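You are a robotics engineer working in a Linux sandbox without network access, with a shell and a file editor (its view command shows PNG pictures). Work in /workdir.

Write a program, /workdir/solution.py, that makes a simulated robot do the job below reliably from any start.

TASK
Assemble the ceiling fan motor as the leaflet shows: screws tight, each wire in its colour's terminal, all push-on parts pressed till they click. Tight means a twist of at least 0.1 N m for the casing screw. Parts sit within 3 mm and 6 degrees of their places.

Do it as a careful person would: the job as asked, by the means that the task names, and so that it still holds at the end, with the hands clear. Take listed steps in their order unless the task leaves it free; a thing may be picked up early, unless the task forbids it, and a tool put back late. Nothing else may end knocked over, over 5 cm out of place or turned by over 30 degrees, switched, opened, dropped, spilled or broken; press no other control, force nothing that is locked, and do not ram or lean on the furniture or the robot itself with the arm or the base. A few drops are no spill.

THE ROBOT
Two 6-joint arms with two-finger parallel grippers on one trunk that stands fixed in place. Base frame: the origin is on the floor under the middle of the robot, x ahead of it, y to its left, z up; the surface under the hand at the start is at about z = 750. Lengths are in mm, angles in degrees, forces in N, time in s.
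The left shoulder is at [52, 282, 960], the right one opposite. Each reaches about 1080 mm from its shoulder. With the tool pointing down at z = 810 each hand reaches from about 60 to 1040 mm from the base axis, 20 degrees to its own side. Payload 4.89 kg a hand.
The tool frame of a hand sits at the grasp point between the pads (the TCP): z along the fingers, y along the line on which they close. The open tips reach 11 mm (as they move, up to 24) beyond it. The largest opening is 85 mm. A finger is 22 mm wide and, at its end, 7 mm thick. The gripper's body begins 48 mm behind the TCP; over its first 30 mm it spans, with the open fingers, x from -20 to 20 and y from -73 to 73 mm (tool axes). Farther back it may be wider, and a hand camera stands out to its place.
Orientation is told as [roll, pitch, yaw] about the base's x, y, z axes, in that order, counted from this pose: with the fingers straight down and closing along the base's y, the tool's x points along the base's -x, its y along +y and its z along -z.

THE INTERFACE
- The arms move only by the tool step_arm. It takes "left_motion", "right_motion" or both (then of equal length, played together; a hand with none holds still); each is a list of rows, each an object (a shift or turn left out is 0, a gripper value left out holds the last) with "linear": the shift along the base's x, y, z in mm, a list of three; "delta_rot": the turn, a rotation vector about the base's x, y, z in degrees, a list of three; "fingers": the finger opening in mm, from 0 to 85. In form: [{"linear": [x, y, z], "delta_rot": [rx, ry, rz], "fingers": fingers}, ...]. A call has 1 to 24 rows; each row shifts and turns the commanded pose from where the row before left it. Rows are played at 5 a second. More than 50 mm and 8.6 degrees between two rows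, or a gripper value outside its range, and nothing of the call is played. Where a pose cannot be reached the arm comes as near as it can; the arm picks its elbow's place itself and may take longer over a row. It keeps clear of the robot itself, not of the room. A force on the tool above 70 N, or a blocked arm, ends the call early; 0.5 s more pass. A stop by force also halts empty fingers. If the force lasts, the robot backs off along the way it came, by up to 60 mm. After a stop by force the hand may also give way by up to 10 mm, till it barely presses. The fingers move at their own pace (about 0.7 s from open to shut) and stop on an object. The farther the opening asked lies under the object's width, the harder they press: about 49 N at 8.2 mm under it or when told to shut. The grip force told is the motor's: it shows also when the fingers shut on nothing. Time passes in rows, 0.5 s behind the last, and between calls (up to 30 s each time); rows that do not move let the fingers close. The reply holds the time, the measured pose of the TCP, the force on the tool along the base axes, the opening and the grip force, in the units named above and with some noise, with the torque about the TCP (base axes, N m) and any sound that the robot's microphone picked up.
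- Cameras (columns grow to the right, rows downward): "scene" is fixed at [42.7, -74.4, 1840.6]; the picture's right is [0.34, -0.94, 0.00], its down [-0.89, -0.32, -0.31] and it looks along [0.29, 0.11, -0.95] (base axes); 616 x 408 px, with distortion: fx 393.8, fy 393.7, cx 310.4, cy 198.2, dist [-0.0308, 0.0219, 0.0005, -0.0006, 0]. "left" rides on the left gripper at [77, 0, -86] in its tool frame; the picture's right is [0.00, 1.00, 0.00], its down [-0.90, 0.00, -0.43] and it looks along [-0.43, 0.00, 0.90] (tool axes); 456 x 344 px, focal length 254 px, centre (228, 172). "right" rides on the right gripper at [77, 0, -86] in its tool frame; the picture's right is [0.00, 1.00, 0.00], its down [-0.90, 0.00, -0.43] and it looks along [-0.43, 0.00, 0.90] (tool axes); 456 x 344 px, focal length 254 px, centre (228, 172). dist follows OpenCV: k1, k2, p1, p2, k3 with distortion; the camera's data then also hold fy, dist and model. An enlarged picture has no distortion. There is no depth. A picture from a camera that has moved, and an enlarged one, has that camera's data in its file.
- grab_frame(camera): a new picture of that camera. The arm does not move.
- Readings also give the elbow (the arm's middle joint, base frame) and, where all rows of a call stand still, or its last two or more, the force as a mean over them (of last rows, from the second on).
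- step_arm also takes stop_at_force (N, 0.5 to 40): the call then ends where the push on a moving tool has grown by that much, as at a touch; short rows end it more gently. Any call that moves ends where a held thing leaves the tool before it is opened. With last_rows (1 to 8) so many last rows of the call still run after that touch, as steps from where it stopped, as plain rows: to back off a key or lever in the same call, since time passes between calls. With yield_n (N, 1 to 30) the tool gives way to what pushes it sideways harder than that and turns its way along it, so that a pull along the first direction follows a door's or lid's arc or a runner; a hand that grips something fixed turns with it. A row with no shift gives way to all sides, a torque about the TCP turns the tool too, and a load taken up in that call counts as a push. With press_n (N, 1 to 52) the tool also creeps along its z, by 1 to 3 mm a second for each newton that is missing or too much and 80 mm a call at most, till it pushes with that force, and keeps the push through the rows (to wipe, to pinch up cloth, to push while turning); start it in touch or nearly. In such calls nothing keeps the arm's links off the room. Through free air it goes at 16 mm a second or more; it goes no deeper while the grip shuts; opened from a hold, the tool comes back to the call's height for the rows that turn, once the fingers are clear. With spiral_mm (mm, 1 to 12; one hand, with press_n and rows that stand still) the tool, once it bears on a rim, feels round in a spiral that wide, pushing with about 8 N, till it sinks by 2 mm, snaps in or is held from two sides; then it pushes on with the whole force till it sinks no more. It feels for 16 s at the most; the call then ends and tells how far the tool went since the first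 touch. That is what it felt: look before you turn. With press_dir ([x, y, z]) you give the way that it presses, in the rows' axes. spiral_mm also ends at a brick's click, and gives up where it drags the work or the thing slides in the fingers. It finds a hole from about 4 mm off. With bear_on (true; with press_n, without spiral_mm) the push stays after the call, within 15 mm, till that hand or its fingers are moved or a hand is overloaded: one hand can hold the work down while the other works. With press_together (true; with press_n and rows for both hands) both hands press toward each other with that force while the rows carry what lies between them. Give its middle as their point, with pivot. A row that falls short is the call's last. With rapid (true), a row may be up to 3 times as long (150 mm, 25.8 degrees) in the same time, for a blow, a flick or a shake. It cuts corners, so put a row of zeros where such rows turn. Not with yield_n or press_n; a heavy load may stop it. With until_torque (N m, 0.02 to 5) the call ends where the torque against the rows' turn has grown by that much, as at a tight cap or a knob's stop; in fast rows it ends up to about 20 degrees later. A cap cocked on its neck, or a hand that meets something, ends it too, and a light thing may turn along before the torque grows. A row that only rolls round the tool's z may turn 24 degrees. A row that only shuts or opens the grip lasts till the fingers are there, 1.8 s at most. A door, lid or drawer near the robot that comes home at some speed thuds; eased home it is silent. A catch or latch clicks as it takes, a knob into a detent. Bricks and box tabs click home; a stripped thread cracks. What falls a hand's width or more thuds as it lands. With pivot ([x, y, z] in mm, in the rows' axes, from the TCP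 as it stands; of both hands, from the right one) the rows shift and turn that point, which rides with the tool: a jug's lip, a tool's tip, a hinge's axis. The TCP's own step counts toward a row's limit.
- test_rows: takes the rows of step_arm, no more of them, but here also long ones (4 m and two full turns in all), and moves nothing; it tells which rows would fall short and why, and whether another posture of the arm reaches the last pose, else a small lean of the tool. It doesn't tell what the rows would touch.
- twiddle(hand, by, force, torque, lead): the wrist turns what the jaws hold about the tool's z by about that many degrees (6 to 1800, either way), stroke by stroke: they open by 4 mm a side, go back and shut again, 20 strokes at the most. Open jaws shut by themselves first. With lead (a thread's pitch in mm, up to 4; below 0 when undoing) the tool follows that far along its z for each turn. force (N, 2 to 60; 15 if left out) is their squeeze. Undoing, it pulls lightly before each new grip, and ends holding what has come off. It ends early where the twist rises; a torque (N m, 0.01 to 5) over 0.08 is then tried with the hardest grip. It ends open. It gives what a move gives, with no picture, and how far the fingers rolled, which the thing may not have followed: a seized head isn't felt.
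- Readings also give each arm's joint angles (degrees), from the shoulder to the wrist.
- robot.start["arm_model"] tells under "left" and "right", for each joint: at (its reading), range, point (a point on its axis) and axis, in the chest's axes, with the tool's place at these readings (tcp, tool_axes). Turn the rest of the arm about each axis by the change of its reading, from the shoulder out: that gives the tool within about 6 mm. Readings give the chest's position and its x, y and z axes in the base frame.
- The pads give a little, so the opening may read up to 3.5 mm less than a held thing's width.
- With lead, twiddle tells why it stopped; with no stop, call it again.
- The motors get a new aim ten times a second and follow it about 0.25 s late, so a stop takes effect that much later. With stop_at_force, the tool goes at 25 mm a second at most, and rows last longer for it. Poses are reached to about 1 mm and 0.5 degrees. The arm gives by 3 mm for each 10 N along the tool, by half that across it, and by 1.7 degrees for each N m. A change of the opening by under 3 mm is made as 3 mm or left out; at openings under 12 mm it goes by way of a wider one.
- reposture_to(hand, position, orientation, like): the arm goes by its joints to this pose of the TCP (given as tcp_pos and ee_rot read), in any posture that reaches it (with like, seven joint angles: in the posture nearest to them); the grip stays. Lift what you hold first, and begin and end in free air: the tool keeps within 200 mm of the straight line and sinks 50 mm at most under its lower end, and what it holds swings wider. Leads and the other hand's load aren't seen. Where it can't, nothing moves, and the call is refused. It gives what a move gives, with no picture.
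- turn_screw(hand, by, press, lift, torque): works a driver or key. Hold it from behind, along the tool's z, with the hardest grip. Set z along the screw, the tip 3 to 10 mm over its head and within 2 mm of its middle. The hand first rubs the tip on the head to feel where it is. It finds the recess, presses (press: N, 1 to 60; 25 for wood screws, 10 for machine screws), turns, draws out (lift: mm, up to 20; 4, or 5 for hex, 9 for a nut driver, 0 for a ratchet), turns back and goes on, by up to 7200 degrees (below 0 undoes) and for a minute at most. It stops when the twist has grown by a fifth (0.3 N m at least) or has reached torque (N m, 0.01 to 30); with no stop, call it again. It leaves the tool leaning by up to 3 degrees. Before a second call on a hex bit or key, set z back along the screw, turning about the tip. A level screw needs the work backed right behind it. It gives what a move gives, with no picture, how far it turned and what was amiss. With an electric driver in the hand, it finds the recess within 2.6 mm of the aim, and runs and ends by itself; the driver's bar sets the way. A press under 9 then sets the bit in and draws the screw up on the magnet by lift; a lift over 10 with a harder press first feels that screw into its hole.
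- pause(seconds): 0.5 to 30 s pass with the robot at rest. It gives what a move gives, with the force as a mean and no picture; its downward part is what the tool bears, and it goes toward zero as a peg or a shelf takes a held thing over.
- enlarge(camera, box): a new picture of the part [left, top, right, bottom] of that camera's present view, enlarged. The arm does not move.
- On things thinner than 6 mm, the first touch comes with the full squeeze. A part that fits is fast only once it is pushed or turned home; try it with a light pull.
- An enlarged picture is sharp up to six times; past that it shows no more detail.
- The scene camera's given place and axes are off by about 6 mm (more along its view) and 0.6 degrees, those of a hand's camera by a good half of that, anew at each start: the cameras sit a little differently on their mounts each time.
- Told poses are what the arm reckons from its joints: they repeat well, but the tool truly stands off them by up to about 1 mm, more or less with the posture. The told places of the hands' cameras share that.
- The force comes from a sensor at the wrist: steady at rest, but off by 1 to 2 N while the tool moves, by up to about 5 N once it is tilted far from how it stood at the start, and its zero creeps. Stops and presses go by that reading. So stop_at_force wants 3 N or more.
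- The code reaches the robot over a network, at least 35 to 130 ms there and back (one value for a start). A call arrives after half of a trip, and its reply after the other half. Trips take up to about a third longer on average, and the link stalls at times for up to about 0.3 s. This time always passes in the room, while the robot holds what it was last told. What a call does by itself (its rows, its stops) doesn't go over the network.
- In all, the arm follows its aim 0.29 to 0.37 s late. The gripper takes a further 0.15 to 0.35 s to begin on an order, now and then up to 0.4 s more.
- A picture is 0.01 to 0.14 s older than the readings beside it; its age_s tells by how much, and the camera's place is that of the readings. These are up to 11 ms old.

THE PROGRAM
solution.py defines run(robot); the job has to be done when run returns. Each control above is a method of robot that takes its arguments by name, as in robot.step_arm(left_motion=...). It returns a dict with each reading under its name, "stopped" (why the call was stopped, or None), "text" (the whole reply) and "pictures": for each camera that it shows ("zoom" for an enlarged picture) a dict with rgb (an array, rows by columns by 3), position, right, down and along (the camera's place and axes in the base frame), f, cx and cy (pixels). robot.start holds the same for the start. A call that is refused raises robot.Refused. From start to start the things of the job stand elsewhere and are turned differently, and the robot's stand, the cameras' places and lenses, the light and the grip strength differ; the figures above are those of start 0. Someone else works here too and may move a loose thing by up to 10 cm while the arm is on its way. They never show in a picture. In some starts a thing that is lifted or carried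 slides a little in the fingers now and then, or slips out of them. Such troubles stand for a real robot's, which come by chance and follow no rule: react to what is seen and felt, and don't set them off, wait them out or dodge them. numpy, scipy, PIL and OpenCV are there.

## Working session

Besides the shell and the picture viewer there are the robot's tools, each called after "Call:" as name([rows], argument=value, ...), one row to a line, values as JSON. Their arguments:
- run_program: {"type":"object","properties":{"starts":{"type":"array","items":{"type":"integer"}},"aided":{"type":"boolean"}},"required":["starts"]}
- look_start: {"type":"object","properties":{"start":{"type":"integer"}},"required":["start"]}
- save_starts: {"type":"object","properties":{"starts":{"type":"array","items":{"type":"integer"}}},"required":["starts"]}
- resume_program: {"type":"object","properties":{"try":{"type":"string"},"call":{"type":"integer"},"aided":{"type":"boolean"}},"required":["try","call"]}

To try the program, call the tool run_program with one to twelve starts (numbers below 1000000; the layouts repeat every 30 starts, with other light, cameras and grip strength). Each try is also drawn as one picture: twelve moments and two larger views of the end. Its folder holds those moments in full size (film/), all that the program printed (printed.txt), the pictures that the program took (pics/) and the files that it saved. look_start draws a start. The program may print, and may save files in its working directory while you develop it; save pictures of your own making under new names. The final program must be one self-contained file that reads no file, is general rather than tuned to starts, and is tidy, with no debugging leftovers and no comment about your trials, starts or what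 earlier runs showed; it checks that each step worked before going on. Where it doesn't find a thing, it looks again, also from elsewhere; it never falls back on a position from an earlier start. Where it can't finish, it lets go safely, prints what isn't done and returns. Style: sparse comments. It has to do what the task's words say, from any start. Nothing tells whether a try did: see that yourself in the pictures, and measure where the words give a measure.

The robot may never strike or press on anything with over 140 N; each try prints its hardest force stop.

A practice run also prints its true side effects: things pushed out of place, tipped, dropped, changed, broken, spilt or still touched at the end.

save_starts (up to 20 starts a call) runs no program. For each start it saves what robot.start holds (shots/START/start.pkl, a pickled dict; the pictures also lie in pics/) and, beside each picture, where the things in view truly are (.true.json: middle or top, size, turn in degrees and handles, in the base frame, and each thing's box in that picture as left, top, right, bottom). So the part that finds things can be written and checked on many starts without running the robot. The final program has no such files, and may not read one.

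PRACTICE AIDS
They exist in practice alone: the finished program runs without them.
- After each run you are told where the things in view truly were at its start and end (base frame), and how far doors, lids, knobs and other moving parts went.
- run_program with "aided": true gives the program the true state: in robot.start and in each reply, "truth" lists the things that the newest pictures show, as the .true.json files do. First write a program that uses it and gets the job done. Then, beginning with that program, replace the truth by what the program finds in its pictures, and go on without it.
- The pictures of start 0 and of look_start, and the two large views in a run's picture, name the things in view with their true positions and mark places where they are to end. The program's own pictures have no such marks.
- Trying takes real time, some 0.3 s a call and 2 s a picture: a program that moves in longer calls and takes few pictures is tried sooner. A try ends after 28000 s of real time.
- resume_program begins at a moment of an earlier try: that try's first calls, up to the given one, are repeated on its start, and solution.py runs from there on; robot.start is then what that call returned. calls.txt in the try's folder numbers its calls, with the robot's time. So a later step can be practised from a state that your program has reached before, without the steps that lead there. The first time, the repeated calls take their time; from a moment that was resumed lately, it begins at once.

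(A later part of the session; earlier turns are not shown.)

```bash
cd /workdir && cat dev/work.py
```

```text
class Worker:
    """Finds, fetches and carries the things on the bench."""

    def __init__(self, robot):
        self.link = Link(robot)
        self.left, self.right = self.arms = Arm(self.link, "left"), Arm(self.link, "right")
        self.bench = self.casing = None
        self.leads = {part: [] for part in PARTS}
        self.found_at = {}

    def other(self, arm):
        return self.right if arm is self.left else self.left

    def settle_in(self):
        self.park(self.right)
        seat = calibrate(self.left, find_casing(self.left))
        views = self.views_over(self.left, seat)
        self.park(self.left)
        self.right.offset = self.right.offset + seat - calibrate(self.right, seat)
        views += self.views_over(self.right, seat)
        close = []
        for slant in (12, 30):
            self.right.move(viewpoint(seat, 290, slant=slant), rest=2)
            close.append(self.right.close_up(seat, 235))
        self.casing, score = identify(LOWER_CASING, close, seat, seat[2] - SEAT_HEIGHT, 5)
        note("casing", self.casing, score, seat, self.right.offset)
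        if score < 0.3:
            raise Trouble("the lower casing is not seen clearly")
        self.bench = Bench(self.casing)
        self.take_stock(PARTS, views)

    def aloft(self, arm):
        """The way up over all on the bench, out from the robot and back to the arm's own side."""
        x, y, z = arm.pose.at
        x, z = max(x, 420), max(z, 1040)
        return [arm.pose.shifted(np.clip(930 - arm.pose.at[2], 0, 130) * UP), Pose([x, y, z], arm.pose.axes),
                Pose([x, arm.sign * max(arm.sign * y, 0), z], arm.pose.axes)]

    def park(self, arm, tucked=False):
        """Tucked in, the arm leaves room beside its shoulder for the other hand."""
        wide = Pose([430, 360 * arm.sign, 1440], tool())
        rest = Pose([270, 130 * arm.sign, 1480], tool()) if tucked else wide
        if np.linalg.norm(arm.pose.at - rest.at) > 25:
            self.go(arm, *([*self.aloft(arm), wide] if arm.pose.at[2] < 1400 else []), rest)

    def go(self, arm, *goals, **options):
        if not arm.move(*goals, **options):
            arm.move(rest=3)
            self.check_load(arm)
            raise Trouble(f"the {arm.side} arm was stopped on its way")

    def overview(self, arm, point):
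        self.go(arm, *self.aloft(arm), viewpoint(point, 380, lean=-14, slant=14), fingers=85, rest=1)
        return [arm.picture()] + [arm.enlarged(vec(column, 114), 92) for column in (114, 342)]

    def views_over(self, arm, centre, shift=(0, 0)):
        return [view for x in (55, -150)
                for view in self.overview(arm, centre + [x + shift[0], 220 * arm.sign + shift[1], -SEAT_HEIGHT])]

    def take_stock(self, parts, views, claims=True):
        """Notes the likely places of the parts; with claims, not where other things are thought to be."""
        for part in parts:
            sharp = [view for view in views if part.extent > 45 or view.f > 300]
            taken = self.bench.cylinders(fixtures=NEST) if claims else self.bench.standing(NEST)
            places = spot(part, sharp, self.bench.board, taken)
            note("spot", part.name, [(self.bench.board.local(p.at)[:2].round(), round(s, 2)) for p, s in places[:5 if part is SCREW else 2]])
            things = [Thing(part, pose) for pose, _ in places[:6 if part is SCREW else 3]]
            self.leads[part] = things + self.leads[part]
            self.bench.things += [thing for thing, (_, score) in zip(things, places[:3 if part is SCREW else 1]) if score > 0.3]

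    def skin(self, arm, opening):
        return np.vstack([gripper_skin(opening)] + ([arm.load.skin()] if arm.load else []))

    def travel(self, arm, goal, fingers=None, margin=15.0, rest=0):
        """Goes to the goal, or as low over it as is safe, keeping clear of all that stands on the way."""
        skin = np.vstack([self.skin(arm, opening) for opening in {arm.opening, fingers or arm.opening}])
        for _ in range(2):
            path = [arm.pose, *stages(arm.pose, goal, 30)]
            heights = [pose.at[2] + self.bench.rise(placed(skin, pose), margin, 35 * (0 < i < len(path) - 1))
                       for i, pose in enumerate(path)]
            heights = np.minimum(np.maximum.accumulate(heights), np.maximum.accumulate(heights[::-1])[::-1])
            lifted = [Pose([*pose.at[:2], max(heights[max(i - 1, 0):i + 2])], pose.axes) for i, pose in enumerate(path)]
            if fingers is not None and lifted[0].at[2] > arm.pose.at[2] + 1:
                self.go(arm, lifted[0])
            end = Pose([*goal.at[:2], heights[-1]], goal.axes)
            self.go(arm, *lifted, end, fingers=fingers, rest=rest)
            if np.linalg.norm(arm.pose.at - end.at) < 4:
                return
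        raise Trouble(f"the {arm.side} arm fell short")

    def check_load(self, arm):
        if arm.load and not arm.gripping:
            thing, arm.load = Thing(arm.load.part, arm.carried), None
            thing.pose.at[2] += self.bench.board.at[2] + min(thing.part.radius, 15) - thing.middle[2]
            self.doubt(thing)
            raise Trouble(f"the {thing.part.name} slipped out")

    def doubt(self, thing):
        """Makes this the first place to look for the thing."""
        self.forget(thing)
        self.bench.things.append(thing)
        self.leads[thing.part].insert(0, thing)

    def forget(self, thing):
        self.bench.things = [other for other in self.bench.things if other is not thing]

    def can_do(self, arm, *hands, fingers=None):
        """Whether the arm gets to these poses from above, and up and away again."""
        away = Pose(self.casing.at + 200 * UP, tool())
        return (all(self.bench.clears_wall(arm, hand) for hand in hands)
                and arm.reaches([hands[0].shifted(30 * UP), *hands, hands[-1].shifted(70 * UP), away], fingers))

    def arms_for(self, point, first=None):
        """The free arms that may work at the point, each with the other one out of its way."""
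        first = first or (self.left if self.bench.board.local(point)[1] > 0 else self.right)
        for arm in (first, self.other(first)):
            if flat(point - arm.base) > 235 and not arm.load:
                self.park(self.other(arm), tucked=point[0] < 330 and point[1] * arm.sign < -100)
                yield arm

    def two_views(self, point, size, first=None, yaws=(0, 45, -45, 90, -90, 135, -135, 165, -165), aslant=False):
        """An arm that can work at the point, and two close views of it."""
        angles = ((-40, 25), (40, 25)) if aslant else ((0, 3), (0, 25)) if size < 120 else ((0, 12), (0, 30))
        for arm in self.arms_for(point, first):
            for yaw in yaws:
                goals = [viewpoint(point, max(175, 1.25 * size), yaw + swing, slant=slant) for swing, slant in angles]
                if self.can_do(arm, *goals, Pose(point + 25 * UP, tool(yaw)), fingers=85):
                    views = []
                    for goal in goals:
                        self.travel(arm, goal, fingers=85, rest=2)
                        views.append(arm.close_up(point, size))
                    return arm, views
        return None, []

    def inspect(self, thing):
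        """Looks closely at where the thing is thought to be; returns the arm that saw it there."""
        part, size = thing.part, 2.1 * thing.part.extent + 28
        arm, views = self.two_views(thing.middle, size)
        if arm:
            pose, score = identify(part, views, thing.pose.at, self.bench.ground(thing.middle), 12 + 0.1 * size)
            note("inspect", part.name, arm.side, pose, score, views=views, part=part)
            if score > 0.45:
                thing.pose = pose
                return arm
        return None

    def find(self, part):
        for shift in ((0, 0), (40, 50), (-30, -50), None):
            expected = bool(self.leads[part]) and self.leads[part][0] in self.bench.things
            while self.leads[part]:
                thing = self.leads[part][0]
                arm = self.inspect(thing)
                self.leads[part].pop(0)
                self.forget(thing)
                if arm:
                    self.bench.things = [other for other in self.bench.things if flat(other.middle - thing.middle) > 7] + [thing]
                    return arm, thing
                if expected:
                    expected = False
                    near = self.bench.board.point(*np.clip(self.bench.board.local(thing.middle)[:2], (-150, -270), (70, 270)), 0)
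                    self.take_stock([part], self.overview(next(self.arms_for(near)), near))
            if shift:
                views = []
                for arm in self.arms:
                    self.park(self.other(arm))
                    views += self.views_over(arm, self.casing.at, shift)
                self.take_stock([part], views, claims=shift == (0, 0))
        raise Stuck(f"the {part.name} is not to be found")

    def choose(self, thing, looker):
        options = grasps(thing, self.bench)
        for final in sorted({grasp.final for grasp in options}, reverse=True):
            for arm in self.arms_for(thing.middle, looker):
                tried = []
                for grasp in options:
                    yaw = swing_and_yaw(grasp.hand.axes)[1]
                    if grasp.final == final and all(abs(yaw - other) > 10 for other in tried):
                        if self.can_do(arm, grasp.hand, fingers=grasp.opening):
                            return arm, grasp
                        tried.append(yaw)
        raise Trouble(f"there is no way to grip the {thing.part.name}")

    @staticmethod
    def close_on(arm, part, width):
        """Shuts the fingers; tells whether they hold something that wide."""
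        arm.grip(max(0, width - part.squeeze))
        arm.move(rest=1)
        arm.held_width = arm.opening
        return arm.gripping and abs(arm.opening + 0.5 - width) < 2.5 + 0.08 * width

    def grasp(self, arm, thing, grasp):
        name, hand = thing.part.name, grasp.hand
        note("pick", name, arm.side, hand, grasp.width, grasp.opening, grasp.cost)
        clear = 8 + max(top[2] for top, _ in outline(thing.part, thing.pose)) - hand.point(0, 0, 24.4)[2]
        hover = hand.shifted(-clear * hand.axis)
        self.travel(arm, hover, fingers=grasp.opening, margin=8)
        arm.settle(hover)
        if arm.touch(hand):
            if (hand.at - arm.pose.at) @ hand.axis > 2.5:
                arm.move(hover)
                raise Trouble(f"a finger met something beside the {name}")
            arm.shift(-0.8 * hand.axis)
        if not self.close_on(arm, thing.part, grasp.width):
            arm.grip(grasp.opening)
            arm.move(hover)
            raise Trouble(f"the fingers missed the {name}")

    def pick(self, arm, thing, grasp):
        self.grasp(arm, thing, grasp)
        self.forget(thing)
        arm.load = Thing(thing.part, arm.pose.inverse() @ thing.pose)
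        self.go(arm, arm.pose.shifted(25 * UP), pace=6)
        self.check_load(arm)

    def fetch(self, part):
        """Returns the arm that now holds the part."""
        for _ in range(3):
            looker, thing = self.find(part)
            self.found_at.setdefault(part, thing.pose)
            try:
                arm, grasp = self.choose(thing, looker)
                self.pick(arm, thing, grasp)
            except Trouble:
                if thing in self.bench.things:
                    self.doubt(thing)
                raise
            if grasp.final:
                return arm
            self.lay_down(arm)
        raise Trouble(f"the {part.name} offers no good grip")

    def hold_upright(self, part):
        """Returns the arm that holds the part by its top end."""
        arm = next((arm for arm in self.arms if arm.load), None) or self.fetch(part)
        return arm if arm.load.pose.axis[2] < -0.7 else self.hand_over(arm)

    def release(self, arm):
        thing = Thing(arm.load.part, arm.carried)
        arm.load = None
        arm.grip(min(85, max(12.5, arm.opening + 8)))
        self.bench.things.append(thing)
        return thing

    def set_down(self, arm, hand):
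        self.park(self.other(arm))
        self.travel(arm, hand)
        if arm.touch(hand.shifted(-12 * UP)):
            arm.shift(0.6 * UP)
        self.check_load(arm)
        thing = self.release(arm)
        self.doubt(thing)
        arm.shift((12 + thing.part.depth) * UP, pace=10)

    def lay_down(self, arm):
        """Puts the held thing on a bare place; if it lies, then across the board, ready for a hand-over."""
        part = arm.load.part
        place = self.bench.free_spot(-1 if part is DRIVER else arm.sign, part.extent + 45)
        level = Pose(place, tool() @ arm.load.pose.axes)
        axes = tool(wrap(90 - bearing(level.axis), 180) if level.tilt > 20 else 0)
        hand = Pose(place - axes @ arm.load.middle, axes)
        hand.at[2] += place[2] - placed(self.skin(arm, arm.opening), hand)[:, 2].min()
        self.set_down(arm, hand)

    def look_in_hand(self, arm):
        """Corrects the held thing's pose in the tool from the hand's camera."""
        self.check_load(arm)
        part = arm.load.part
        view = arm.close_up(arm.pose.point(*arm.load.middle), 2.1 * part.extent + 15).rebase(arm.pose)
        pose, share = gripped_pose(arm.load, view, arm.opening)
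        note("in hand", part.name, arm.load.pose, pose, share, views=[view], part=part)
        if share < 0.55:
            pose, share = max((pose, share + 0.1), gripped_pose(arm.load, view, arm.opening, 3), key=lambda fit: fit[1])
            note("wider", pose, share)
        if share < 0.45:
            raise Trouble(f"the {part.name} sits badly in the fingers")
        arm.load.pose = pose

    def present(self, arm, slope):
        """Holds the thing out over a bare place, its top end sloping up toward the other arm (or, with -1, this one)."""
        part, held = arm.load.part, arm.load.pose
        side = -slope * arm.sign
        place = self.bench.free_spot(-1 if part is not SCREW else arm.sign) + 140 * UP
        axes = turn([45 * side, 0, 0]) @ tool(-90 * side * np.sign(held.axis[0])) if slope > 0 else tool()
        axes = turn_onto(axes @ held.axis, [0, side, 1]) @ axes
        if self.other(arm).pose.at[2] < 1400:
            self.park(self.other(arm))
        self.travel(arm, Pose(place - axes @ held.point(0, 0, part.top), axes), rest=1)
        self.park(self.other(arm))
        self.look_in_hand(arm)
        return Thing(part, arm.carried)

    def take_from(self, giver, hand, width, depth):
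        """The other hand comes in along its axis to this pose and takes the held thing; returns that arm."""
        taker, part = self.other(giver), giver.load.part
        note("handover", giver.carried, hand)
        near = hand.shifted(-(depth + 15) * hand.axis)
        self.go(taker, near.shifted(-135 * hand.axis), near, fingers=width + 12)
        taker.settle(near)
        met = not taker.touch(hand) and np.linalg.norm(taker.pose.at - hand.at) < 2.5
        if not (met and self.close_on(taker, part, width)):
            taker.grip(width + 12)
            taker.shift(-(depth + 40) * hand.axis, pace=15)
            self.park(taker)
            raise Miss(f"the {part.name} did not change hands")
        taker.load = Thing(part, taker.pose.inverse() @ giver.carried)
        giver.load = None
        giver.grip(max(14, giver.opening + 12))
        giver.shift(-75 * giver.pose.axis, pace=15)
        self.park(giver)
        self.check_load(taker)
        return taker

    def hand_over(self, giver):
        """The other hand takes a thing that is held across by its top end; returns that arm."""
        thing = self.present(giver, 1)
        return self.take_from(giver, top_grip(thing, turn_onto(UP, thing.pose.axis) @ tool()), thing.part.width, thing.part.depth)

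    def hand_back(self, giver):
        """The other hand takes a thing that is held by its top end across, as it first lay; returns that arm."""
        thing = self.present(giver, -1)
        lying = Thing(thing.part, self.found_at[thing.part])
        grasp = min(lying_grasps(lying, self.bench), key=lambda grasp: abs(swing_and_yaw(grasp.hand.axes)[1]))
        return self.take_from(giver, thing.pose @ lying.pose.inverse() @ grasp.hand, grasp.width + 2, 2 * thing.part.radius)
```

```bash
cd /workdir && cat dev/arm.py dev/setup.py dev/bench.py
```

```text
CAMERA_AT = vec(77, 0, -86)
CAMERA_LEAN = 25.55
CAMERA_AXES = np.array([[0, 1, 0], turn_y(-CAMERA_LEAN) @ [-1, 0, 0], turn_y(-CAMERA_LEAN) @ [0, 0, 1]]).T


class Trouble(Exception):
    """A step did not work out and may be tried again."""


class Miss(Trouble):
    """A trouble that leaves the held thing well in the hand."""


class Stuck(Exception):
    """The job cannot go on."""


def tool(yaw=0.0, lean=0.0):
    """Tool axes; with lean > 0 the fingers point forward (along yaw) and the camera's side is low."""
    return turn_z(yaw) @ turn_y(-lean) @ DOWNWARD


def swing_and_yaw(axes):
    swing = turn_onto(-UP, axes[:, 2])
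    return rotvec(swing), bearing(-(swing.T @ axes)[:, 0])


def between(a, b, t):
    """A tool pose on the way from a to b; the wrist unwinds rather than taking the short way round."""
    (swing0, yaw0), (swing1, yaw1) = swing_and_yaw(a.axes), swing_and_yaw(b.axes)
    return Pose(a.at + t * (b.at - a.at), turn(swing0 + t * (swing1 - swing0)) @ tool(yaw0 + t * (yaw1 - yaw0)))


def stages(a, b, pace):
    """Tool poses after a up to b, at most pace (mm) and one row's turn apart."""
    marks = [between(a, b, t).axes for t in np.linspace(0, 1, 5)]
    angle = 4 * max(np.linalg.norm(rotvec(q @ p.T)) for p, q in zip(marks, marks[1:]))
    count = int(np.ceil(max(np.linalg.norm(b.at - a.at) / pace, angle / 8.0) - 1e-3))
    return [between(a, b, (i + 1) / count) for i in range(count)]


def rows_through(poses, fingers=None):
    rows = [{} if a is b else {"linear": (b.at - a.at).tolist(), "delta_rot": rotvec(b.axes @ a.axes.T).tolist()}
            for a, b in zip(poses, poses[1:])]
    if fingers is not None:
        rows[0]["fingers"] = float(fingers)
    return rows


def tip_reach(opening):
    """How far the finger tips reach beyond the TCP."""
    return float(np.interp(opening, [0, 10, 22, 32, 42, 60, 72, 85], [24.1, 24.4, 24.1, 23.4, 22.4, 19.1, 15.8, 11]))


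class Link:
    """The robot and its latest reply."""

    def __init__(self, robot):
        self.robot, self.reply = robot, robot.start
        self.clicks = 0

    def call(self, name, **arguments):
        self.reply = getattr(self.robot, name)(**arguments)
        self.clicks += bool(re.search("heard:.*(snap|click)", self.reply["text"]))
        return self.reply


class Arm:
    def __init__(self, link, side):
        self.link, self.side = link, side
        self.sign = 1 if side == "left" else -1
        self.base = vec(60, 420 * self.sign, 0)
        self.mount, self.offset = np.zeros(6), np.zeros(3)
        self.load, self.held_width = None, 0.0

    def reading(self, name):
        return self.link.reply[f"{self.side}_{name}"]

    @property
    def pose(self):
        turned = Rotation.from_euler("xyz", self.reading("ee_rot"), degrees=True).as_matrix()
        return Pose(self.reading("tcp_pos") + self.offset, turned @ DOWNWARD)

    @property
    def yaw(self):
        return swing_and_yaw(self.pose.axes)[1]

    @property
    def opening(self):
        return float(self.reading("opening"))

    @property
    def gripping(self):
        return self.reading("gripper_force") > 2 and self.opening > 0.4 * self.held_width

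    @property
    def carried(self):
        return self.pose @ self.load.pose

    def play(self, rows, **options):
        return self.link.call("step_arm", **{f"{self.side}_motion": rows}, **options)

    def move(self, *goals, pace=45.0, fingers=None, rest=0, **options):
        """Moves through the goals; tells whether no call was stopped."""
        poses = [self.pose]
        for goal in goals:
            poses += stages(poses[-1], goal, pace)
        rows = rows_through(poses + poses[-1:] * max(rest, len(poses) == 1), fingers)
        return not any(self.play(rows[i:i + 24], **options)["stopped"] for i in range(0, len(rows), 24))

    def shift(self, by, **options):
        return self.move(self.pose.shifted(by), **options)

    def settle(self, goal):
        for _ in range(2):
            if np.linalg.norm(self.pose.at - goal.at) > 0.45 or np.linalg.norm(rotvec(goal.axes @ self.pose.axes.T)) > 0.3:
                self.move(goal, pace=15, rest=1)

    def reaches(self, goals, fingers=None):
        poses = [self.pose]
        for goal in goals:
            poses += [between(poses[-1], goal, 0.5), goal]
        return "short" not in self.link.robot.test_rows(**{f"{self.side}_motion": rows_through(poses, fingers)})["text"]

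    def roll(self, degrees):
        count = int(np.ceil(abs(degrees) / 23))
        self.play([{"delta_rot": [0.0, 0.0, degrees / count]} for _ in range(count)] + [{}] * 2)

    def grip(self, opening):
        self.play([{"fingers": float(opening)}])

    def touch(self, goal, force=5.0, pace=2.0):
        """Moves toward the goal until something is felt; tells whether it was."""
        return not self.move(goal, pace=pace, stop_at_force=force)

    def press(self, force, rows=4, **options):
        return self.play([{}] * rows, press_n=force, **options)

    def picture(self):
        return View(self.link.robot.grab_frame(camera=self.side)["pictures"][self.side], self.mount, self.offset)

    def enlarged(self, middle, half_height):
        half = vec(456 / 344, 1) * np.clip(half_height, 24, 171)
        middle = np.clip(middle, half, vec(456, 344) - half)
        box = [float(v) for v in (*(middle - half), *(middle + half))]
        return View(self.link.robot.enlarge(camera=self.side, box=box)["pictures"]["zoom"], self.mount, self.offset)

    def close_up(self, point, height):
        """An enlarged picture that covers height (mm) around the point."""
        local = turn(self.mount[3:]).T @ (CAMERA_AXES.T @ (self.pose.local(point) - CAMERA_AT) - self.mount[:3])
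        distance = np.linalg.norm(local)
        return self.enlarged(vec(228, 172) + 253.5 * local[:2] / local[2], 127 * height * distance ** 0.5 / local[2] ** 1.5)


def viewpoint(point, distance, yaw=0.0, lean=0.0, slant=CAMERA_LEAN):
    """The tool pose that shows the point from that distance, slant degrees off the tool's axis."""
    axes = tool(yaw, lean)
    return Pose(point - axes @ (CAMERA_AT + distance * turn_y(-slant) @ UP), axes)


def find_casing(arm):
    """Roughly where the bearing seat of the lower casing is."""
    for x, y in ((470, 50), (470, 250), (470, -150), (620, 50), (340, 50)):
        arm.move(viewpoint(vec(x, y, 773), 430, lean=-15, slant=15), fingers=85, rest=1)
        seat, score = search(LOWER_CASING, Pose([x, y, 773]), arm.picture(), 260, 2.0, depths=(-30, -15, 0, 15, 30))
        if score > 0.35:
            return seat.at
    raise Stuck("the lower casing is not to be seen")


def calibrate(arm, seat):
    """Finds the camera's true mount from views of the bearing seat; returns the seat as this arm reckons it."""
    sightings = []

    def sight():
        view = arm.close_up(seat, 70)
        found, _ = search(SEAT, Pose(seat), view, 16, 0.35, depths=np.arange(-12, 13, 3.0))
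        found, share = fit_pose(SEAT.shape, found, [view], (3, 3, 6, 0.3, 0.3, 0.3), (0.7, 0.5, 0.4))
        if share > 0.6:
            sightings.append((view.told, (found.at - view.eye) @ view.axes))

    def residuals(x):
        out = [x[3:6] / 3.5, x[6:] / 0.35]
        for (eye, axes), seen in sightings:
            miss = turn(x[6:]).T @ (axes.T @ (x[:3] - eye) - x[3:6]) - seen
            along = miss @ unit(seen)
            out += [(miss - along * unit(seen)) / 0.15, [along / 1.5]]
        return np.concatenate(out)

    for height in (65, 80, 50):
        arm.move(Pose(seat + 200 * UP, tool()), Pose(seat + height * UP, tool()), fingers=85, rest=2)
        sight()
        for degrees in (110, -220):
            arm.roll(degrees)
            sight()
        arm.roll(110)
        for goal in (viewpoint(seat, 190, lean=28), viewpoint(seat, 300, slant=2), viewpoint(seat, 190, lean=-28, slant=5),
                     Pose(seat + [20, 80 * arm.sign, 80], tool())):
            arm.move(goal, rest=2)
            sight()
        if len(sightings) >= 6:
            solved = least_squares(residuals, np.append(seat, np.zeros(6)), loss="soft_l1", f_scale=1.5, x_scale=1.0)
            if np.percentile(np.abs(solved.fun[6:]), 83) < 3:
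                arm.mount = solved.x[3:]
                return solved.x[:3]
    raise Stuck(f"the {arm.side} camera's views of the bearing seat disagree")


# The job board in its own axes (origin under the casing's middle): its edges and what stands up from it.
BOARD_LOW, BOARD_HIGH = vec(-205, -440), vec(165, 440)
SEAT_HEIGHT = 11.0
WALL_Y = 612.0
NEST = [
    (vec(0, 0, 31), 96),
    *[(106 * heading(angle) + step * heading(angle + 90) + 14 * UP, 9) for angle in (60, 180, 300) for step in (-11, 0, 11)],
]
FIXTURES = NEST + [
    (vec(-110, -205, 14), 25),
    *[(vec(-160, y, 9), 8) for y in (5, 45, 85)],
    *[(vec(-150, y, 14), 8) for y in (150, 275, 345)],
    *[(vec(x, -330, 14), 8) for x in (10, -35, -80)],
    *[(vec(290, y, 255), 70) for y in range(-200, 201, 100)],
]


@dataclass(eq=False)
class Thing:
    part: Part
    pose: Pose

    @property
    def middle(self):
        return self.pose.point(0, 0, (self.part.top - self.part.foot) / 2)

    def skin(self):
        part = self.part
        rings = [rim(radius, z, int(radius / 3) + 4) for radius in np.arange(part.radius, 0, -25)
                 for z in np.linspace(-part.foot, part.top, int((part.top + part.foot) / 25) + 2)]
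        return self.pose.edges(np.vstack(rings))[:, :3]


def gripper_skin(opening):
    """Points on the outside of a gripper and its camera, in tool axes."""
    tip, gap = tip_reach(opening), opening / 2
    half = [(x, gap + out, tip - back) for x in (-11, -5.5, 0, 5.5, 11) for out, back in ((0, 0), (7, 0), (9, 18), (15, 37))]
    half += [(x, y, z) for x in (-20, 0, 20) for y, z in ((gap + 28, tip - 52), (73, -48), (48, -48), (24, -48), (0, -48))]
    half += [(x, y, z) for x, z in ((-40, -70), (55, -68), (78, -68), (100, -68), (100, -110)) for y in (0, 25)]
    return np.vstack([half, np.array(half) * [1, -1, 1]])


def behind_fingers(points, opening):
    """Which points (tool axes) the fingers hide from the hand's camera."""
    hidden = np.zeros(len(points), bool)
    for face in (-11, 11):
        share = (CAMERA_AT[0] - face) / np.maximum(CAMERA_AT[0] - points[:, :1], CAMERA_AT[0] - face)
        _, y, z = (CAMERA_AT + share * (points - CAMERA_AT)).T
        back, out = tip_reach(opening) - z, np.abs(y) - opening / 2
        hidden |= (points[:, 0] < 11) & (back > -1) & (out > -0.7) & (out < 9 + back)
    return hidden


def gripped_pose(thing, view, opening, doubt=1.0):
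    """A held thing's pose in the tool, where it may have slid or swung between the pads; and the fit's quality."""
    part = thing.part
    pads = Pose((tip_reach(opening) - min(part.depth, 24) / 2) * UP)
    inner = pads.inverse() @ thing.pose

    def shape(eye):
        edges = inner.edges(part.shape(inner.local(eye)))
        points = edges[:, :3] + pads.at
        return edges[~behind_fingers(points, opening) & view.inside(view.project(points))]

    spread = vec(1.0, 0.8, 1.5, 1.5 if part.depth < 10 or part is ROTOR else 0.5, 2.0, 1.5 if part.period else 0.2)
    fits = [fit_pose(shape, pads, [view], 0.5 * doubt * spread, part.reaches(1.2, 0.8, 0.5), start)
            for start in likely_changes(shape, pads, view, doubt * spread, 0.3 + part.extent / 150)]
    pose, share = max(fits, key=lambda fit: fit[1])
    return pose @ inner, share


def placed(points, pose):
    return points @ pose.axes.T + pose.at


class Bench:
    """What is known to stand on the table."""

    def __init__(self, casing):
        self.board = Pose(casing.at - SEAT_HEIGHT * UP, turn_z(wrap(casing.yaw, 120)))
        self.things = []

    def standing(self, fixtures):
        return [(self.board.point(*top), radius) for top, radius in fixtures]

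    def cylinders(self, but=None, fixtures=FIXTURES):
        loose = [piece for thing in self.things if thing is not but for piece in outline(thing.part, thing.pose)]
        return self.standing(fixtures) + loose

    def gaps(self, points, but):
        tops, radii = map(np.array, zip(*self.cylinders(but)))
        return np.linalg.norm(points[:, None, :2] - tops[:, :2], axis=2) - radii, tops[:, 2]

    def off_board(self, points):
        local = placed(np.atleast_2d(points), self.board.inverse())[:, :2]
        return np.maximum(BOARD_LOW - local, local - BOARD_HIGH).max(1)

    def ground(self, points):
        return self.board.at[2] - TABLE_DROP * (self.off_board(points).min() > 0)

    def room(self, points, but=None):
        """How far the points are from all else that stands about."""
        gaps, tops = self.gaps(points, but)
        sunk = points[:, 2] < self.board.at[2]
        return min(np.maximum(gaps, points[:, 2:] - tops).min(), self.off_board(points)[sunk].min(initial=99))

    def rise(self, points, margin, unseen):
        """How far the points must rise to pass over everything, and over unseen things that tall."""
        gaps, tops = self.gaps(points, None)
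        floor = np.maximum(np.where(gaps < 18, tops, 0).max(1), self.board.at[2] + unseen)
        return max(0.0, (floor + margin - points[:, 2]).max())

    def free_spot(self, side, need=60.0):
        """A bare place on the board that both arms reach."""
        spots = [self.board.point(x, y, 0) for x in range(-100, 101, 20) for y in range(-300, 301, 20)]
        room = self.gaps(np.array(spots), None)[0].min(1)
        wish = self.board.point(50, 210 * side, 0)
        return max(zip(spots, room), key=lambda entry: min(entry[1], need) - 0.03 * flat(entry[0] - wish))[0]

    def clears_wall(self, arm, hand):
        """The wrist stands out to the left of the hand, toward the wall."""
        reach = hand.at - arm.base
        slew = np.radians(bearing(reach)) + np.arcsin(min(1.0, 127 / flat(reach)))
        wrist = -100 * np.sin(slew) + 195 * np.cos(slew) + 45 * abs(np.sin(slew))
        return self.board.local(hand.at)[1] + max(wrist * (arm.sign > 0), 105) < WALL_Y - 10


@dataclass
class Grasp:
    hand: Pose
    width: float
    opening: float
    cost: float = 0.0
    final: bool = True  # whether the thing can be fitted or handed on from this grasp


def top_grip(thing, axes):
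    part = thing.part
    return Pose(thing.pose.point(0, 0, part.top - part.depth + tip_reach(part.width)) - part.aside * axes[:, 0], axes)


def upright_grasps(thing):
    part, pose = thing.part, thing.pose
    if part is HOLDER:
        yaws = wrap(pose.yaw + vec(-90, 90))
    else:
        yaws = np.arange(-165, 166, 15)
    lean = turn_onto(UP, pose.axis) if pose.tilt > 3 else np.eye(3)
    for yaw in yaws:
        for side in (-1, 1) if part is ROTOR else (0,):
            hand = top_grip(thing, lean @ tool(yaw)).shifted(side * 68.6 * heading(yaw + 90))
            swing = 200 * abs(lean[:, 2] @ heading(yaw))  # a leaning thing swings unless the pads close along its lean
            for play in (14, 8):
                yield Grasp(hand, part.width, part.width + play, 14 - play + swing)


def lying_grasps(thing, bench):
    """From above, across the thing and clear of its top end; failing that, any grasp that gets it into the open."""
    part, pose = thing.part, thing.pose
    along = bearing(pose.axis)
    options = [(pose.point(0, 0, part.waist[0]), 0, 0, part.waist[1], True)] if pose.tilt > 65 else []
    if part is not DRIVER:
        thick = pose.point(0, 0, 7 if part is SCREW else 0)
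        options += [(thick, skew, shift, 2 * part.radius, False) for skew in (-25, -12, 0, 12, 25) for shift in (-7, -3, 0, 3, 7)]
        if pose.tilt > 65:
            options += [(thing.middle, 90, shift, part.top + part.foot, False) for shift in (-8, -6, -3, 0, 3, 6, 8)]
    for point, skew, shift, width, final in options:
        for yaw in wrap(along + skew + vec(0, 180)):
            for play in (12, 6):
                hand = Pose(point + shift * heading(yaw), tool(yaw))
                opening = max(width + play, 12.5)
                tips = placed(gripper_skin(opening), hand)
                ground = bench.ground(tips[tips[:, 2] < tips[:, 2].min() + 1])
                lowest = max(ground + 0.8, point[2] - 7)
                if lowest < max(point[2], thing.middle[2]) - 1.5:
                    hand.at[2] = lowest + tip_reach(width)
                    cost = 12 - play + (0 if final else 100 + 0.2 * abs(wrap(skew, 90)) + abs(shift) + 5 * (skew == 90))
                    yield Grasp(hand, width, opening, cost, final)


def grasps(thing, bench):
    """The grasps that leave room for the gripper, the best first."""
    roomy = []
    for grasp in upright_grasps(thing) if thing.pose.tilt < 20 else lying_grasps(thing, bench):
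        room, yaw = bench.room(placed(gripper_skin(grasp.opening), grasp.hand), thing), swing_and_yaw(grasp.hand.axes)[1]
        if room > 0.8 and abs(yaw) <= 171:
            grasp.cost += 3 * max(0, 9 - room) + abs(yaw) / 30
            roomy.append(grasp)
    return sorted(roomy, key=lambda grasp: grasp.cost)
```

Call:
run_program(starts=[0,1,2,3,4,6,8], aided=true)

```text
start 0: the program ran to its end; ended at 859 s after 590 calls; force stops 0; side effects: none; picture: runs/024_start0/film.png
truly, at the start (base frame, mm): fan rotor middle [524.0, -105.0, 773.0], turned -90.0 degrees; wound stator middle [339.0, -105.0, 828.0], turned -177.0 degrees; brass spacer middle [264.0, 418.0, 770.0], turned 114.0 degrees; upper fan casing middle [512.0, 459.0, 784.0], turned 163.0 degrees; stop collar middle [314.0, 260.0, 775.0], turned -90.0 degrees; red-sealed bearing middle [314.0, 455.0, 775.0], turned -90.0 degrees; blue-sealed bearing middle [314.0, 385.0, 775.0], turned -90.0 degrees; casing screw middle [489.0, 263.0, 766.0], turned -8.0 degrees; nylon terminal holder middle [280.0, 50.0, 771.0], turned -142.0 degrees; running capacitor middle [295.0, -254.0, 775.0], turned -116.0 degrees; red wire tail middle [474.0, -220.0, 798.0], turned -90.0 degrees; black wire tail middle [429.0, -220.0, 798.0], turned -90.0 degrees; rubber shaft cap middle [601.0, -279.0, 770.0], turned 44.0 degrees; fan leaflet middle [788.0, 123.0, 883.0], turned -80.0 degrees; lower fan casing middle [464.0, 110.0, 777.0], turned -90.0 degrees; fan job board middle [444.0, 110.0, 763.0], turned -90.0 degrees
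truly, at the end (base frame, mm): fan rotor middle [464.0, 110.0, 785.0], turned -60.0 degrees; wound stator middle [464.0, 110.0, 829.0], turned -148.0 degrees; brass spacer middle [464.0, 111.0, 805.0], turned 103.0 degrees; upper fan casing middle [464.0, 110.0, 811.0], turned 150.0 degrees; stop collar middle [464.0, 110.0, 842.0], turned -91.0 degrees; blue-sealed bearing middle [464.0, 110.0, 831.0], turned -91.0 degrees; casing screw middle [360.0, 352.0, 766.0], turned -37.0 degrees; casing screw middle [489.0, 263.0, 766.0], turned -8.0 degrees; nylon terminal holder middle [464.0, 117.0, 856.0], turned -91.0 degrees; running capacitor middle [465.0, 143.0, 873.0], turned 179.0 degrees; red wire tail middle [448.0, 80.0, 887.0], turned -90.0 degrees; blue wire tail middle [464.0, 80.0, 887.0], turned -90.0 degrees; black wire tail middle [480.0, 79.0, 887.0], turned -91.0 degrees; rubber shaft cap middle [464.0, 110.0, 886.0], turned 134.0 degrees

start 1: the program ran to its end; ended at 389 s after 281 calls; force stops 0; side effects: fan upper bearing is still touched; picture: runs/024_start1/film.png
truly, at the start (base frame, mm): fan rotor middle [474.0, -205.0, 773.0], turned -90.0 degrees; wound stator middle [304.0, -195.0, 828.0], turned -70.0 degrees; brass spacer middle [220.0, 134.0, 770.0], turned -170.0 degrees; upper fan casing middle [470.0, 376.0, 784.0], turned -179.0 degrees; stop collar middle [264.0, 160.0, 775.0], turned -90.0 degrees; red-sealed bearing middle [264.0, 355.0, 775.0], turned -90.0 degrees; blue-sealed bearing middle [264.0, 285.0, 775.0], turned -90.0 degrees; casing screw middle [290.0, 238.0, 766.0], turned 137.0 degrees; casing screw middle [200.0, -226.0, 754.0], turned -174.0 degrees; nylon terminal holder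 middle [253.0, -22.0, 771.0], turned -29.0 degrees; running capacitor middle [212.0, -329.0, 775.0], turned 17.0 degrees; red wire tail middle [424.0, -320.0, 798.0], turned -90.0 degrees; blue wire tail middle [334.0, -320.0, 798.0], turned -90.0 degrees; black wire tail middle [379.0, -320.0, 798.0], turned -90.0 degrees; rubber shaft cap middle [549.0, -68.0, 770.0], turned 74.0 degrees; fan leaflet middle [730.0, 35.0, 883.0], turned -101.0 degrees
truly, at the end (base frame, mm): wound stator middle [414.0, 10.0, 829.0], turned -70.0 degrees; upper fan casing middle [414.0, 10.0, 811.0], turned 150.0 degrees; stop collar middle [264.0, 160.0, 775.0], turned -90.0 degrees; blue-sealed bearing middle [264.0, 285.0, 801.0], turned -90.0 degrees; casing screw middle [290.0, 238.0, 766.0], turned 137.0 degrees; nylon terminal holder middle [253.0, -22.0, 771.0], turned -29.0 degrees; rubber shaft cap middle [549.0, -68.0, 770.0], turned 74.0 degrees; fan job board middle [394.0, 10.0, 763.0], turned -90.0 degrees; lower fan casing middle [414.0, 10.0, 777.0], turned -90.0 degrees
FAILED 6 blue bearing Stuck('the right arm fell short')
A hand could not put down what it holds: the right arm fell short.

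start 2: the program ran to its end; ended at 805 s after 514 calls; force stops 0; side effects: none; picture: runs/024_start2/film.png
truly, at the start (base frame, mm): fan rotor middle [524.0, -205.0, 773.0], turned -90.0 degrees; wound stator middle [354.0, -195.0, 828.0], turned -70.0 degrees; brass spacer middle [260.0, 155.0, 770.0], turned 28.0 degrees; upper fan casing middle [489.0, 285.0, 784.0], turned -65.0 degrees; stop collar middle [314.0, 160.0, 775.0], turned -90.0 degrees; red-sealed bearing middle [314.0, 355.0, 775.0], turned -90.0 degrees; blue-sealed bearing middle [314.0, 285.0, 775.0], turned -90.0 degrees; casing screw middle [266.0, 248.0, 766.0], turned -11.0 degrees; casing screw middle [278.0, 350.0, 766.0], turned 27.0 degrees; casing screw middle [341.0, 103.0, 766.0], turned 93.0 degrees; nylon terminal holder middle [308.0, -25.0, 771.0], turned -1.0 degrees; running capacitor middle [264.0, -301.0, 775.0], turned -100.0 degrees; red wire tail middle [474.0, -320.0, 798.0], turned -90.0 degrees; blue wire tail middle [384.0, -320.0, 798.0], turned -90.0 degrees; black wire tail middle [429.0, -320.0, 798.0], turned -90.0 degrees; rubber shaft cap middle [618.0, -374.0, 770.0], turned -145.0 degrees
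truly, at the end (base frame, mm): fan rotor middle [465.0, 9.0, 785.0], turned -60.0 degrees; wound stator middle [465.0, 10.0, 829.0], turned -71.0 degrees; brass spacer middle [465.0, 10.0, 805.0], turned 112.0 degrees; upper fan casing middle [465.0, 10.0, 811.0], turned -90.0 degrees; stop collar middle [465.0, 10.0, 842.0], turned -90.0 degrees; red-sealed bearing middle [465.0, 10.0, 772.0], turned -90.0 degrees; blue-sealed bearing middle [465.0, 10.0, 831.0], turned -90.0 degrees; casing screw middle [266.0, 248.0, 766.0], turned -11.0 degrees; casing screw middle [278.0, 350.0, 766.0], turned 27.0 degrees; casing screw middle [341.0, 103.0, 766.0], turned 93.0 degrees; nylon terminal holder middle [465.0, 17.0, 856.0], turned -91.0 degrees; running capacitor middle [466.0, 44.0, 872.0], turned 0.0 degrees; red wire tail middle [449.0, -20.0, 887.0], turned -90.0 degrees; blue wire tail middle [465.0, -20.0, 887.0], turned -91.0 degrees; black wire tail middle [481.0, -21.0, 887.0], turned -91.0 degrees; rubber shaft cap middle [465.0, 10.0, 886.0], turned -56.0 degrees

start 3: the program ran to its end; ended at 1522 s after 665 calls; force stops 0; side effects: none; picture: runs/024_start3/film.png
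truly, at the start (base frame, mm): fan rotor middle [624.0, -255.0, 773.0], turned -90.0 degrees; wound stator middle [454.0, -245.0, 828.0], turned -70.0 degrees; brass spacer middle [473.0, 131.0, 770.0], turned 174.0 degrees; upper fan casing middle [618.0, 313.0, 784.0], turned -174.0 degrees; stop collar middle [414.0, 110.0, 775.0], turned -90.0 degrees; red-sealed bearing middle [414.0, 305.0, 775.0], turned -90.0 degrees; blue-sealed bearing middle [414.0, 235.0, 775.0], turned -90.0 degrees; casing screw middle [337.0, 149.0, 754.0], turned 159.0 degrees; casing screw middle [589.0, 143.0, 766.0], turned 1.0 degrees; casing screw middle [339.0, 92.0, 754.0], turned 136.0 degrees; nylon terminal holder middle [399.0, -29.0, 771.0], turned -47.0 degrees; running capacitor middle [381.0, -439.0, 775.0], turned -26.0 degrees; red wire tail middle [574.0, -370.0, 798.0], turned -90.0 degrees; blue wire tail middle [484.0, -370.0, 798.0], turned -90.0 degrees; black wire tail middle [529.0, -370.0, 798.0], turned -90.0 degrees; rubber shaft cap middle [724.0, -391.0, 770.0], turned 170.0 degrees
truly, at the end (base frame, mm): wound stator middle [564.0, -41.0, 829.0], turned -70.0 degrees; upper fan casing middle [564.0, -41.0, 811.0], turned 150.0 degrees; stop collar middle [414.0, 110.0, 775.0], turned -90.0 degrees; blue-sealed bearing middle [564.0, -41.0, 831.0], turned -90.0 degrees; casing screw middle [651.0, -41.0, 790.0], turned -132.0 degrees; casing screw middle [520.0, -116.0, 796.0], turned -39.0 degrees; nylon terminal holder middle [399.0, -29.0, 771.0], turned -47.0 degrees; running capacitor middle [381.0, -439.0, 775.0], turned -26.0 degrees; red wire tail middle [574.0, -370.0, 798.0], turned -90.0 degrees; blue wire tail middle [484.0, -370.0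, 798.0], turned -90.0 degrees; black wire tail middle [529.0, -370.0, 798.0], turned -90.0 degrees; rubber shaft cap middle [724.0, -391.0, 770.0], turned 170.0 degrees
FAILED 11 tightening a screw Stuck('a screw does not tighten')

start 4: the program ran to its end; ended at 818 s after 509 calls; force stops 0; side effects: none; picture: runs/024_start4/film.png
truly, at the start (base frame, mm): fan rotor middle [574.0, -155.0, 773.0], turned -90.0 degrees; wound stator middle [404.0, -145.0, 828.0], turned -70.0 degrees; brass spacer middle [336.0, 275.0, 770.0], turned -177.0 degrees; upper fan casing middle [545.0, 441.0, 784.0], turned 20.0 degrees; stop collar middle [364.0, 210.0, 775.0], turned -90.0 degrees; red-sealed bearing middle [364.0, 405.0, 775.0], turned -90.0 degrees; blue-sealed bearing middle [364.0, 335.0, 775.0], turned -90.0 degrees; casing screw middle [526.0, 231.0, 766.0], turned 44.0 degrees; casing screw middle [324.0, 369.0, 766.0], turned 76.0 degrees; casing screw middle [326.0, 98.0, 766.0], turned -169.0 degrees; nylon terminal holder middle [353.0, -8.0, 771.0], turned -78.0 degrees; running capacitor middle [347.0, -330.0, 775.0], turned -153.0 degrees; red wire tail middle [524.0, -270.0, 798.0], turned -90.0 degrees; blue wire tail middle [434.0, -270.0, 798.0], turned -90.0 degrees; black wire tail middle [479.0, -270.0, 798.0], turned -90.0 degrees; rubber shaft cap middle [616.0, -323.0, 770.0], turned -128.0 degrees
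truly, at the end (base frame, mm): fan rotor middle [514.0, 61.0, 785.0], turned -60.0 degrees; wound stator middle [515.0, 61.0, 829.0], turned -70.0 degrees; brass spacer middle [514.0, 61.0, 805.0], turned 177.0 degrees; upper fan casing middle [515.0, 61.0, 811.0], turned 30.0 degrees; stop collar middle [514.0, 61.0, 842.0], turned -91.0 degrees; red-sealed bearing middle [514.0, 60.0, 772.0], turned -90.0 degrees; blue-sealed bearing middle [515.0, 61.0, 831.0], turned -90.0 degrees; casing screw middle [526.0, 231.0, 766.0], turned 44.0 degrees; casing screw middle [324.0, 369.0, 766.0], turned 76.0 degrees; casing screw middle [326.0, 98.0, 766.0], turned -169.0 degrees; nylon terminal holder middle [514.0, 68.0, 856.0], turned -90.0 degrees; running capacitor middle [514.0, 94.0, 873.0], turned -178.0 degrees; red wire tail middle [499.0, 30.0, 887.0], turned -89.0 degrees; blue wire tail middle [515.0, 30.0, 887.0], turned -89.0 degrees; black wire tail middle [531.0, 30.0, 887.0], turned -88.0 degrees; rubber shaft cap middle [514.0, 61.0, 886.0], turned -36.0 degrees

start 6: the program ran to its end; ended at 147 s after 98 calls; force stops 0; side effects: fan lower bearing is still touched; picture: runs/024_start6/film.png
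truly, at the start (base frame, mm): fan rotor middle [474.0, -255.0, 773.0], turned -90.0 degrees; wound stator middle [304.0, -245.0, 828.0], turned -70.0 degrees; brass spacer middle [212.0, -27.0, 770.0], turned -35.0 degrees; upper fan casing middle [446.0, 292.0, 784.0], turned 164.0 degrees; stop collar middle [264.0, 110.0, 775.0], turned -90.0 degrees; red-sealed bearing middle [264.0, 305.0, 775.0], turned -90.0 degrees; blue-sealed bearing middle [264.0, 235.0, 775.0], turned -90.0 degrees; casing screw middle [230.0, 78.0, 766.0], turned 117.0 degrees; casing screw middle [287.0, 71.0, 766.0], turned -93.0 degrees; casing screw middle [201.0, 168.0, 754.0], turned -169.0 degrees; nylon terminal holder middle [253.0, -108.0, 771.0], turned -78.0 degrees; running capacitor middle [220.0, -362.0, 775.0], turned 20.0 degrees; red wire tail middle [424.0, -370.0, 798.0], turned -90.0 degrees; blue wire tail middle [334.0, -370.0, 798.0], turned -90.0 degrees; black wire tail middle [379.0, -370.0, 798.0], turned -90.0 degrees; rubber shaft cap middle [546.0, -375.0, 770.0], turned 33.0 degrees
truly, at the end (base frame, mm): fan rotor middle [474.0, -255.0, 773.0], turned -90.0 degrees; wound stator middle [304.0, -245.0, 828.0], turned -70.0 degrees; brass spacer middle [212.0, -27.0, 770.0], turned -35.0 degrees; upper fan casing middle [446.0, 292.0, 784.0], turned 164.0 degrees; stop collar middle [264.0, 110.0, 775.0], turned -90.0 degrees; red-sealed bearing middle [264.0, 305.0, 799.0], turned -90.0 degrees; blue-sealed bearing middle [264.0, 235.0, 775.0], turned -90.0 degrees; casing screw middle [230.0, 78.0, 766.0], turned 117.0 degrees; casing screw middle [201.0, 168.0, 754.0], turned -169.0 degrees; running capacitor middle [220.0, -362.0, 775.0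], turned 20.0 degrees; red wire tail middle [424.0, -370.0, 798.0], turned -90.0 degrees; blue wire tail middle [334.0, -370.0, 798.0], turned -90.0 degrees; black wire tail middle [379.0, -370.0, 798.0], turned -90.0 degrees; rubber shaft cap middle [546.0, -375.0, 770.0], turned 33.0 degrees; fan job board middle [394.0, -40.0, 763.0], turned -90.0 degrees; lower fan casing middle [414.0, -40.0, 777.0], turned -90.0 degrees
FAILED 1 red bearing Stuck('the right arm fell short')
A hand could not put down what it holds: the right arm fell short.

start 8: the program ran to its end; ended at 868 s after 554 calls; force stops 0; side effects: none; picture: runs/024_start8/film.png
truly, at the start (base frame, mm): fan rotor middle [524.0, -205.0, 773.0], turned -90.0 degrees; wound stator middle [354.0, -195.0, 828.0], turned -70.0 degrees; brass spacer middle [264.0, 369.0, 770.0], turned -60.0 degrees; upper fan casing middle [489.0, 285.0, 784.0], turned -65.0 degrees; stop collar middle [314.0, 160.0, 775.0], turned -90.0 degrees; red-sealed bearing middle [314.0, 355.0, 775.0], turned -90.0 degrees; blue-sealed bearing middle [314.0, 285.0, 775.0], turned -90.0 degrees; casing screw middle [233.0, -80.0, 754.0], turned 175.0 degrees; casing screw middle [236.0, -226.0, 754.0], turned 162.0 degrees; nylon terminal holder middle [303.0, -58.0, 771.0], turned -78.0 degrees; running capacitor middle [344.0, -306.0, 775.0], turned -106.0 degrees; red wire tail middle [474.0, -320.0, 798.0], turned -90.0 degrees; blue wire tail middle [384.0, -320.0, 798.0], turned -90.0 degrees; black wire tail middle [429.0, -320.0, 798.0], turned -90.0 degrees; rubber shaft cap middle [600.0, -360.0, 770.0], turned 8.0 degrees; fan leaflet middle [785.0, -39.0, 883.0], turned -79.0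 degrees
truly, at the end (base frame, mm): fan rotor middle [465.0, 9.0, 785.0], turned -60.0 degrees; wound stator middle [465.0, 10.0, 829.0], turned -71.0 degrees; brass spacer middle [464.0, 10.0, 805.0], turned -64.0 degrees; upper fan casing middle [465.0, 10.0, 811.0], turned -90.0 degrees; stop collar middle [465.0, 10.0, 841.0], turned -90.0 degrees; red-sealed bearing middle [465.0, 10.0, 772.0], turned -90.0 degrees; blue-sealed bearing middle [465.0, 10.0, 831.0], turned -90.0 degrees; casing screw middle [233.0, -80.0, 754.0], turned 175.0 degrees; casing screw middle [237.0, 209.0, 754.0], turned 142.0 degrees; casing screw middle [236.0, -226.0, 754.0], turned 162.0 degrees; nylon terminal holder middle [465.0, 16.0, 856.0], turned -91.0 degrees; running capacitor middle [465.0, 43.0, 873.0], turned 179.0 degrees; red wire tail middle [448.0, -21.0, 887.0], turned -90.0 degrees; blue wire tail middle [464.0, -21.0, 887.0], turned -90.0 degrees; black wire tail middle [480.0, -21.0, 887.0], turned -90.0 degrees; rubber shaft cap middle [465.0, 10.0, 886.0], turned 102.0 degrees
```

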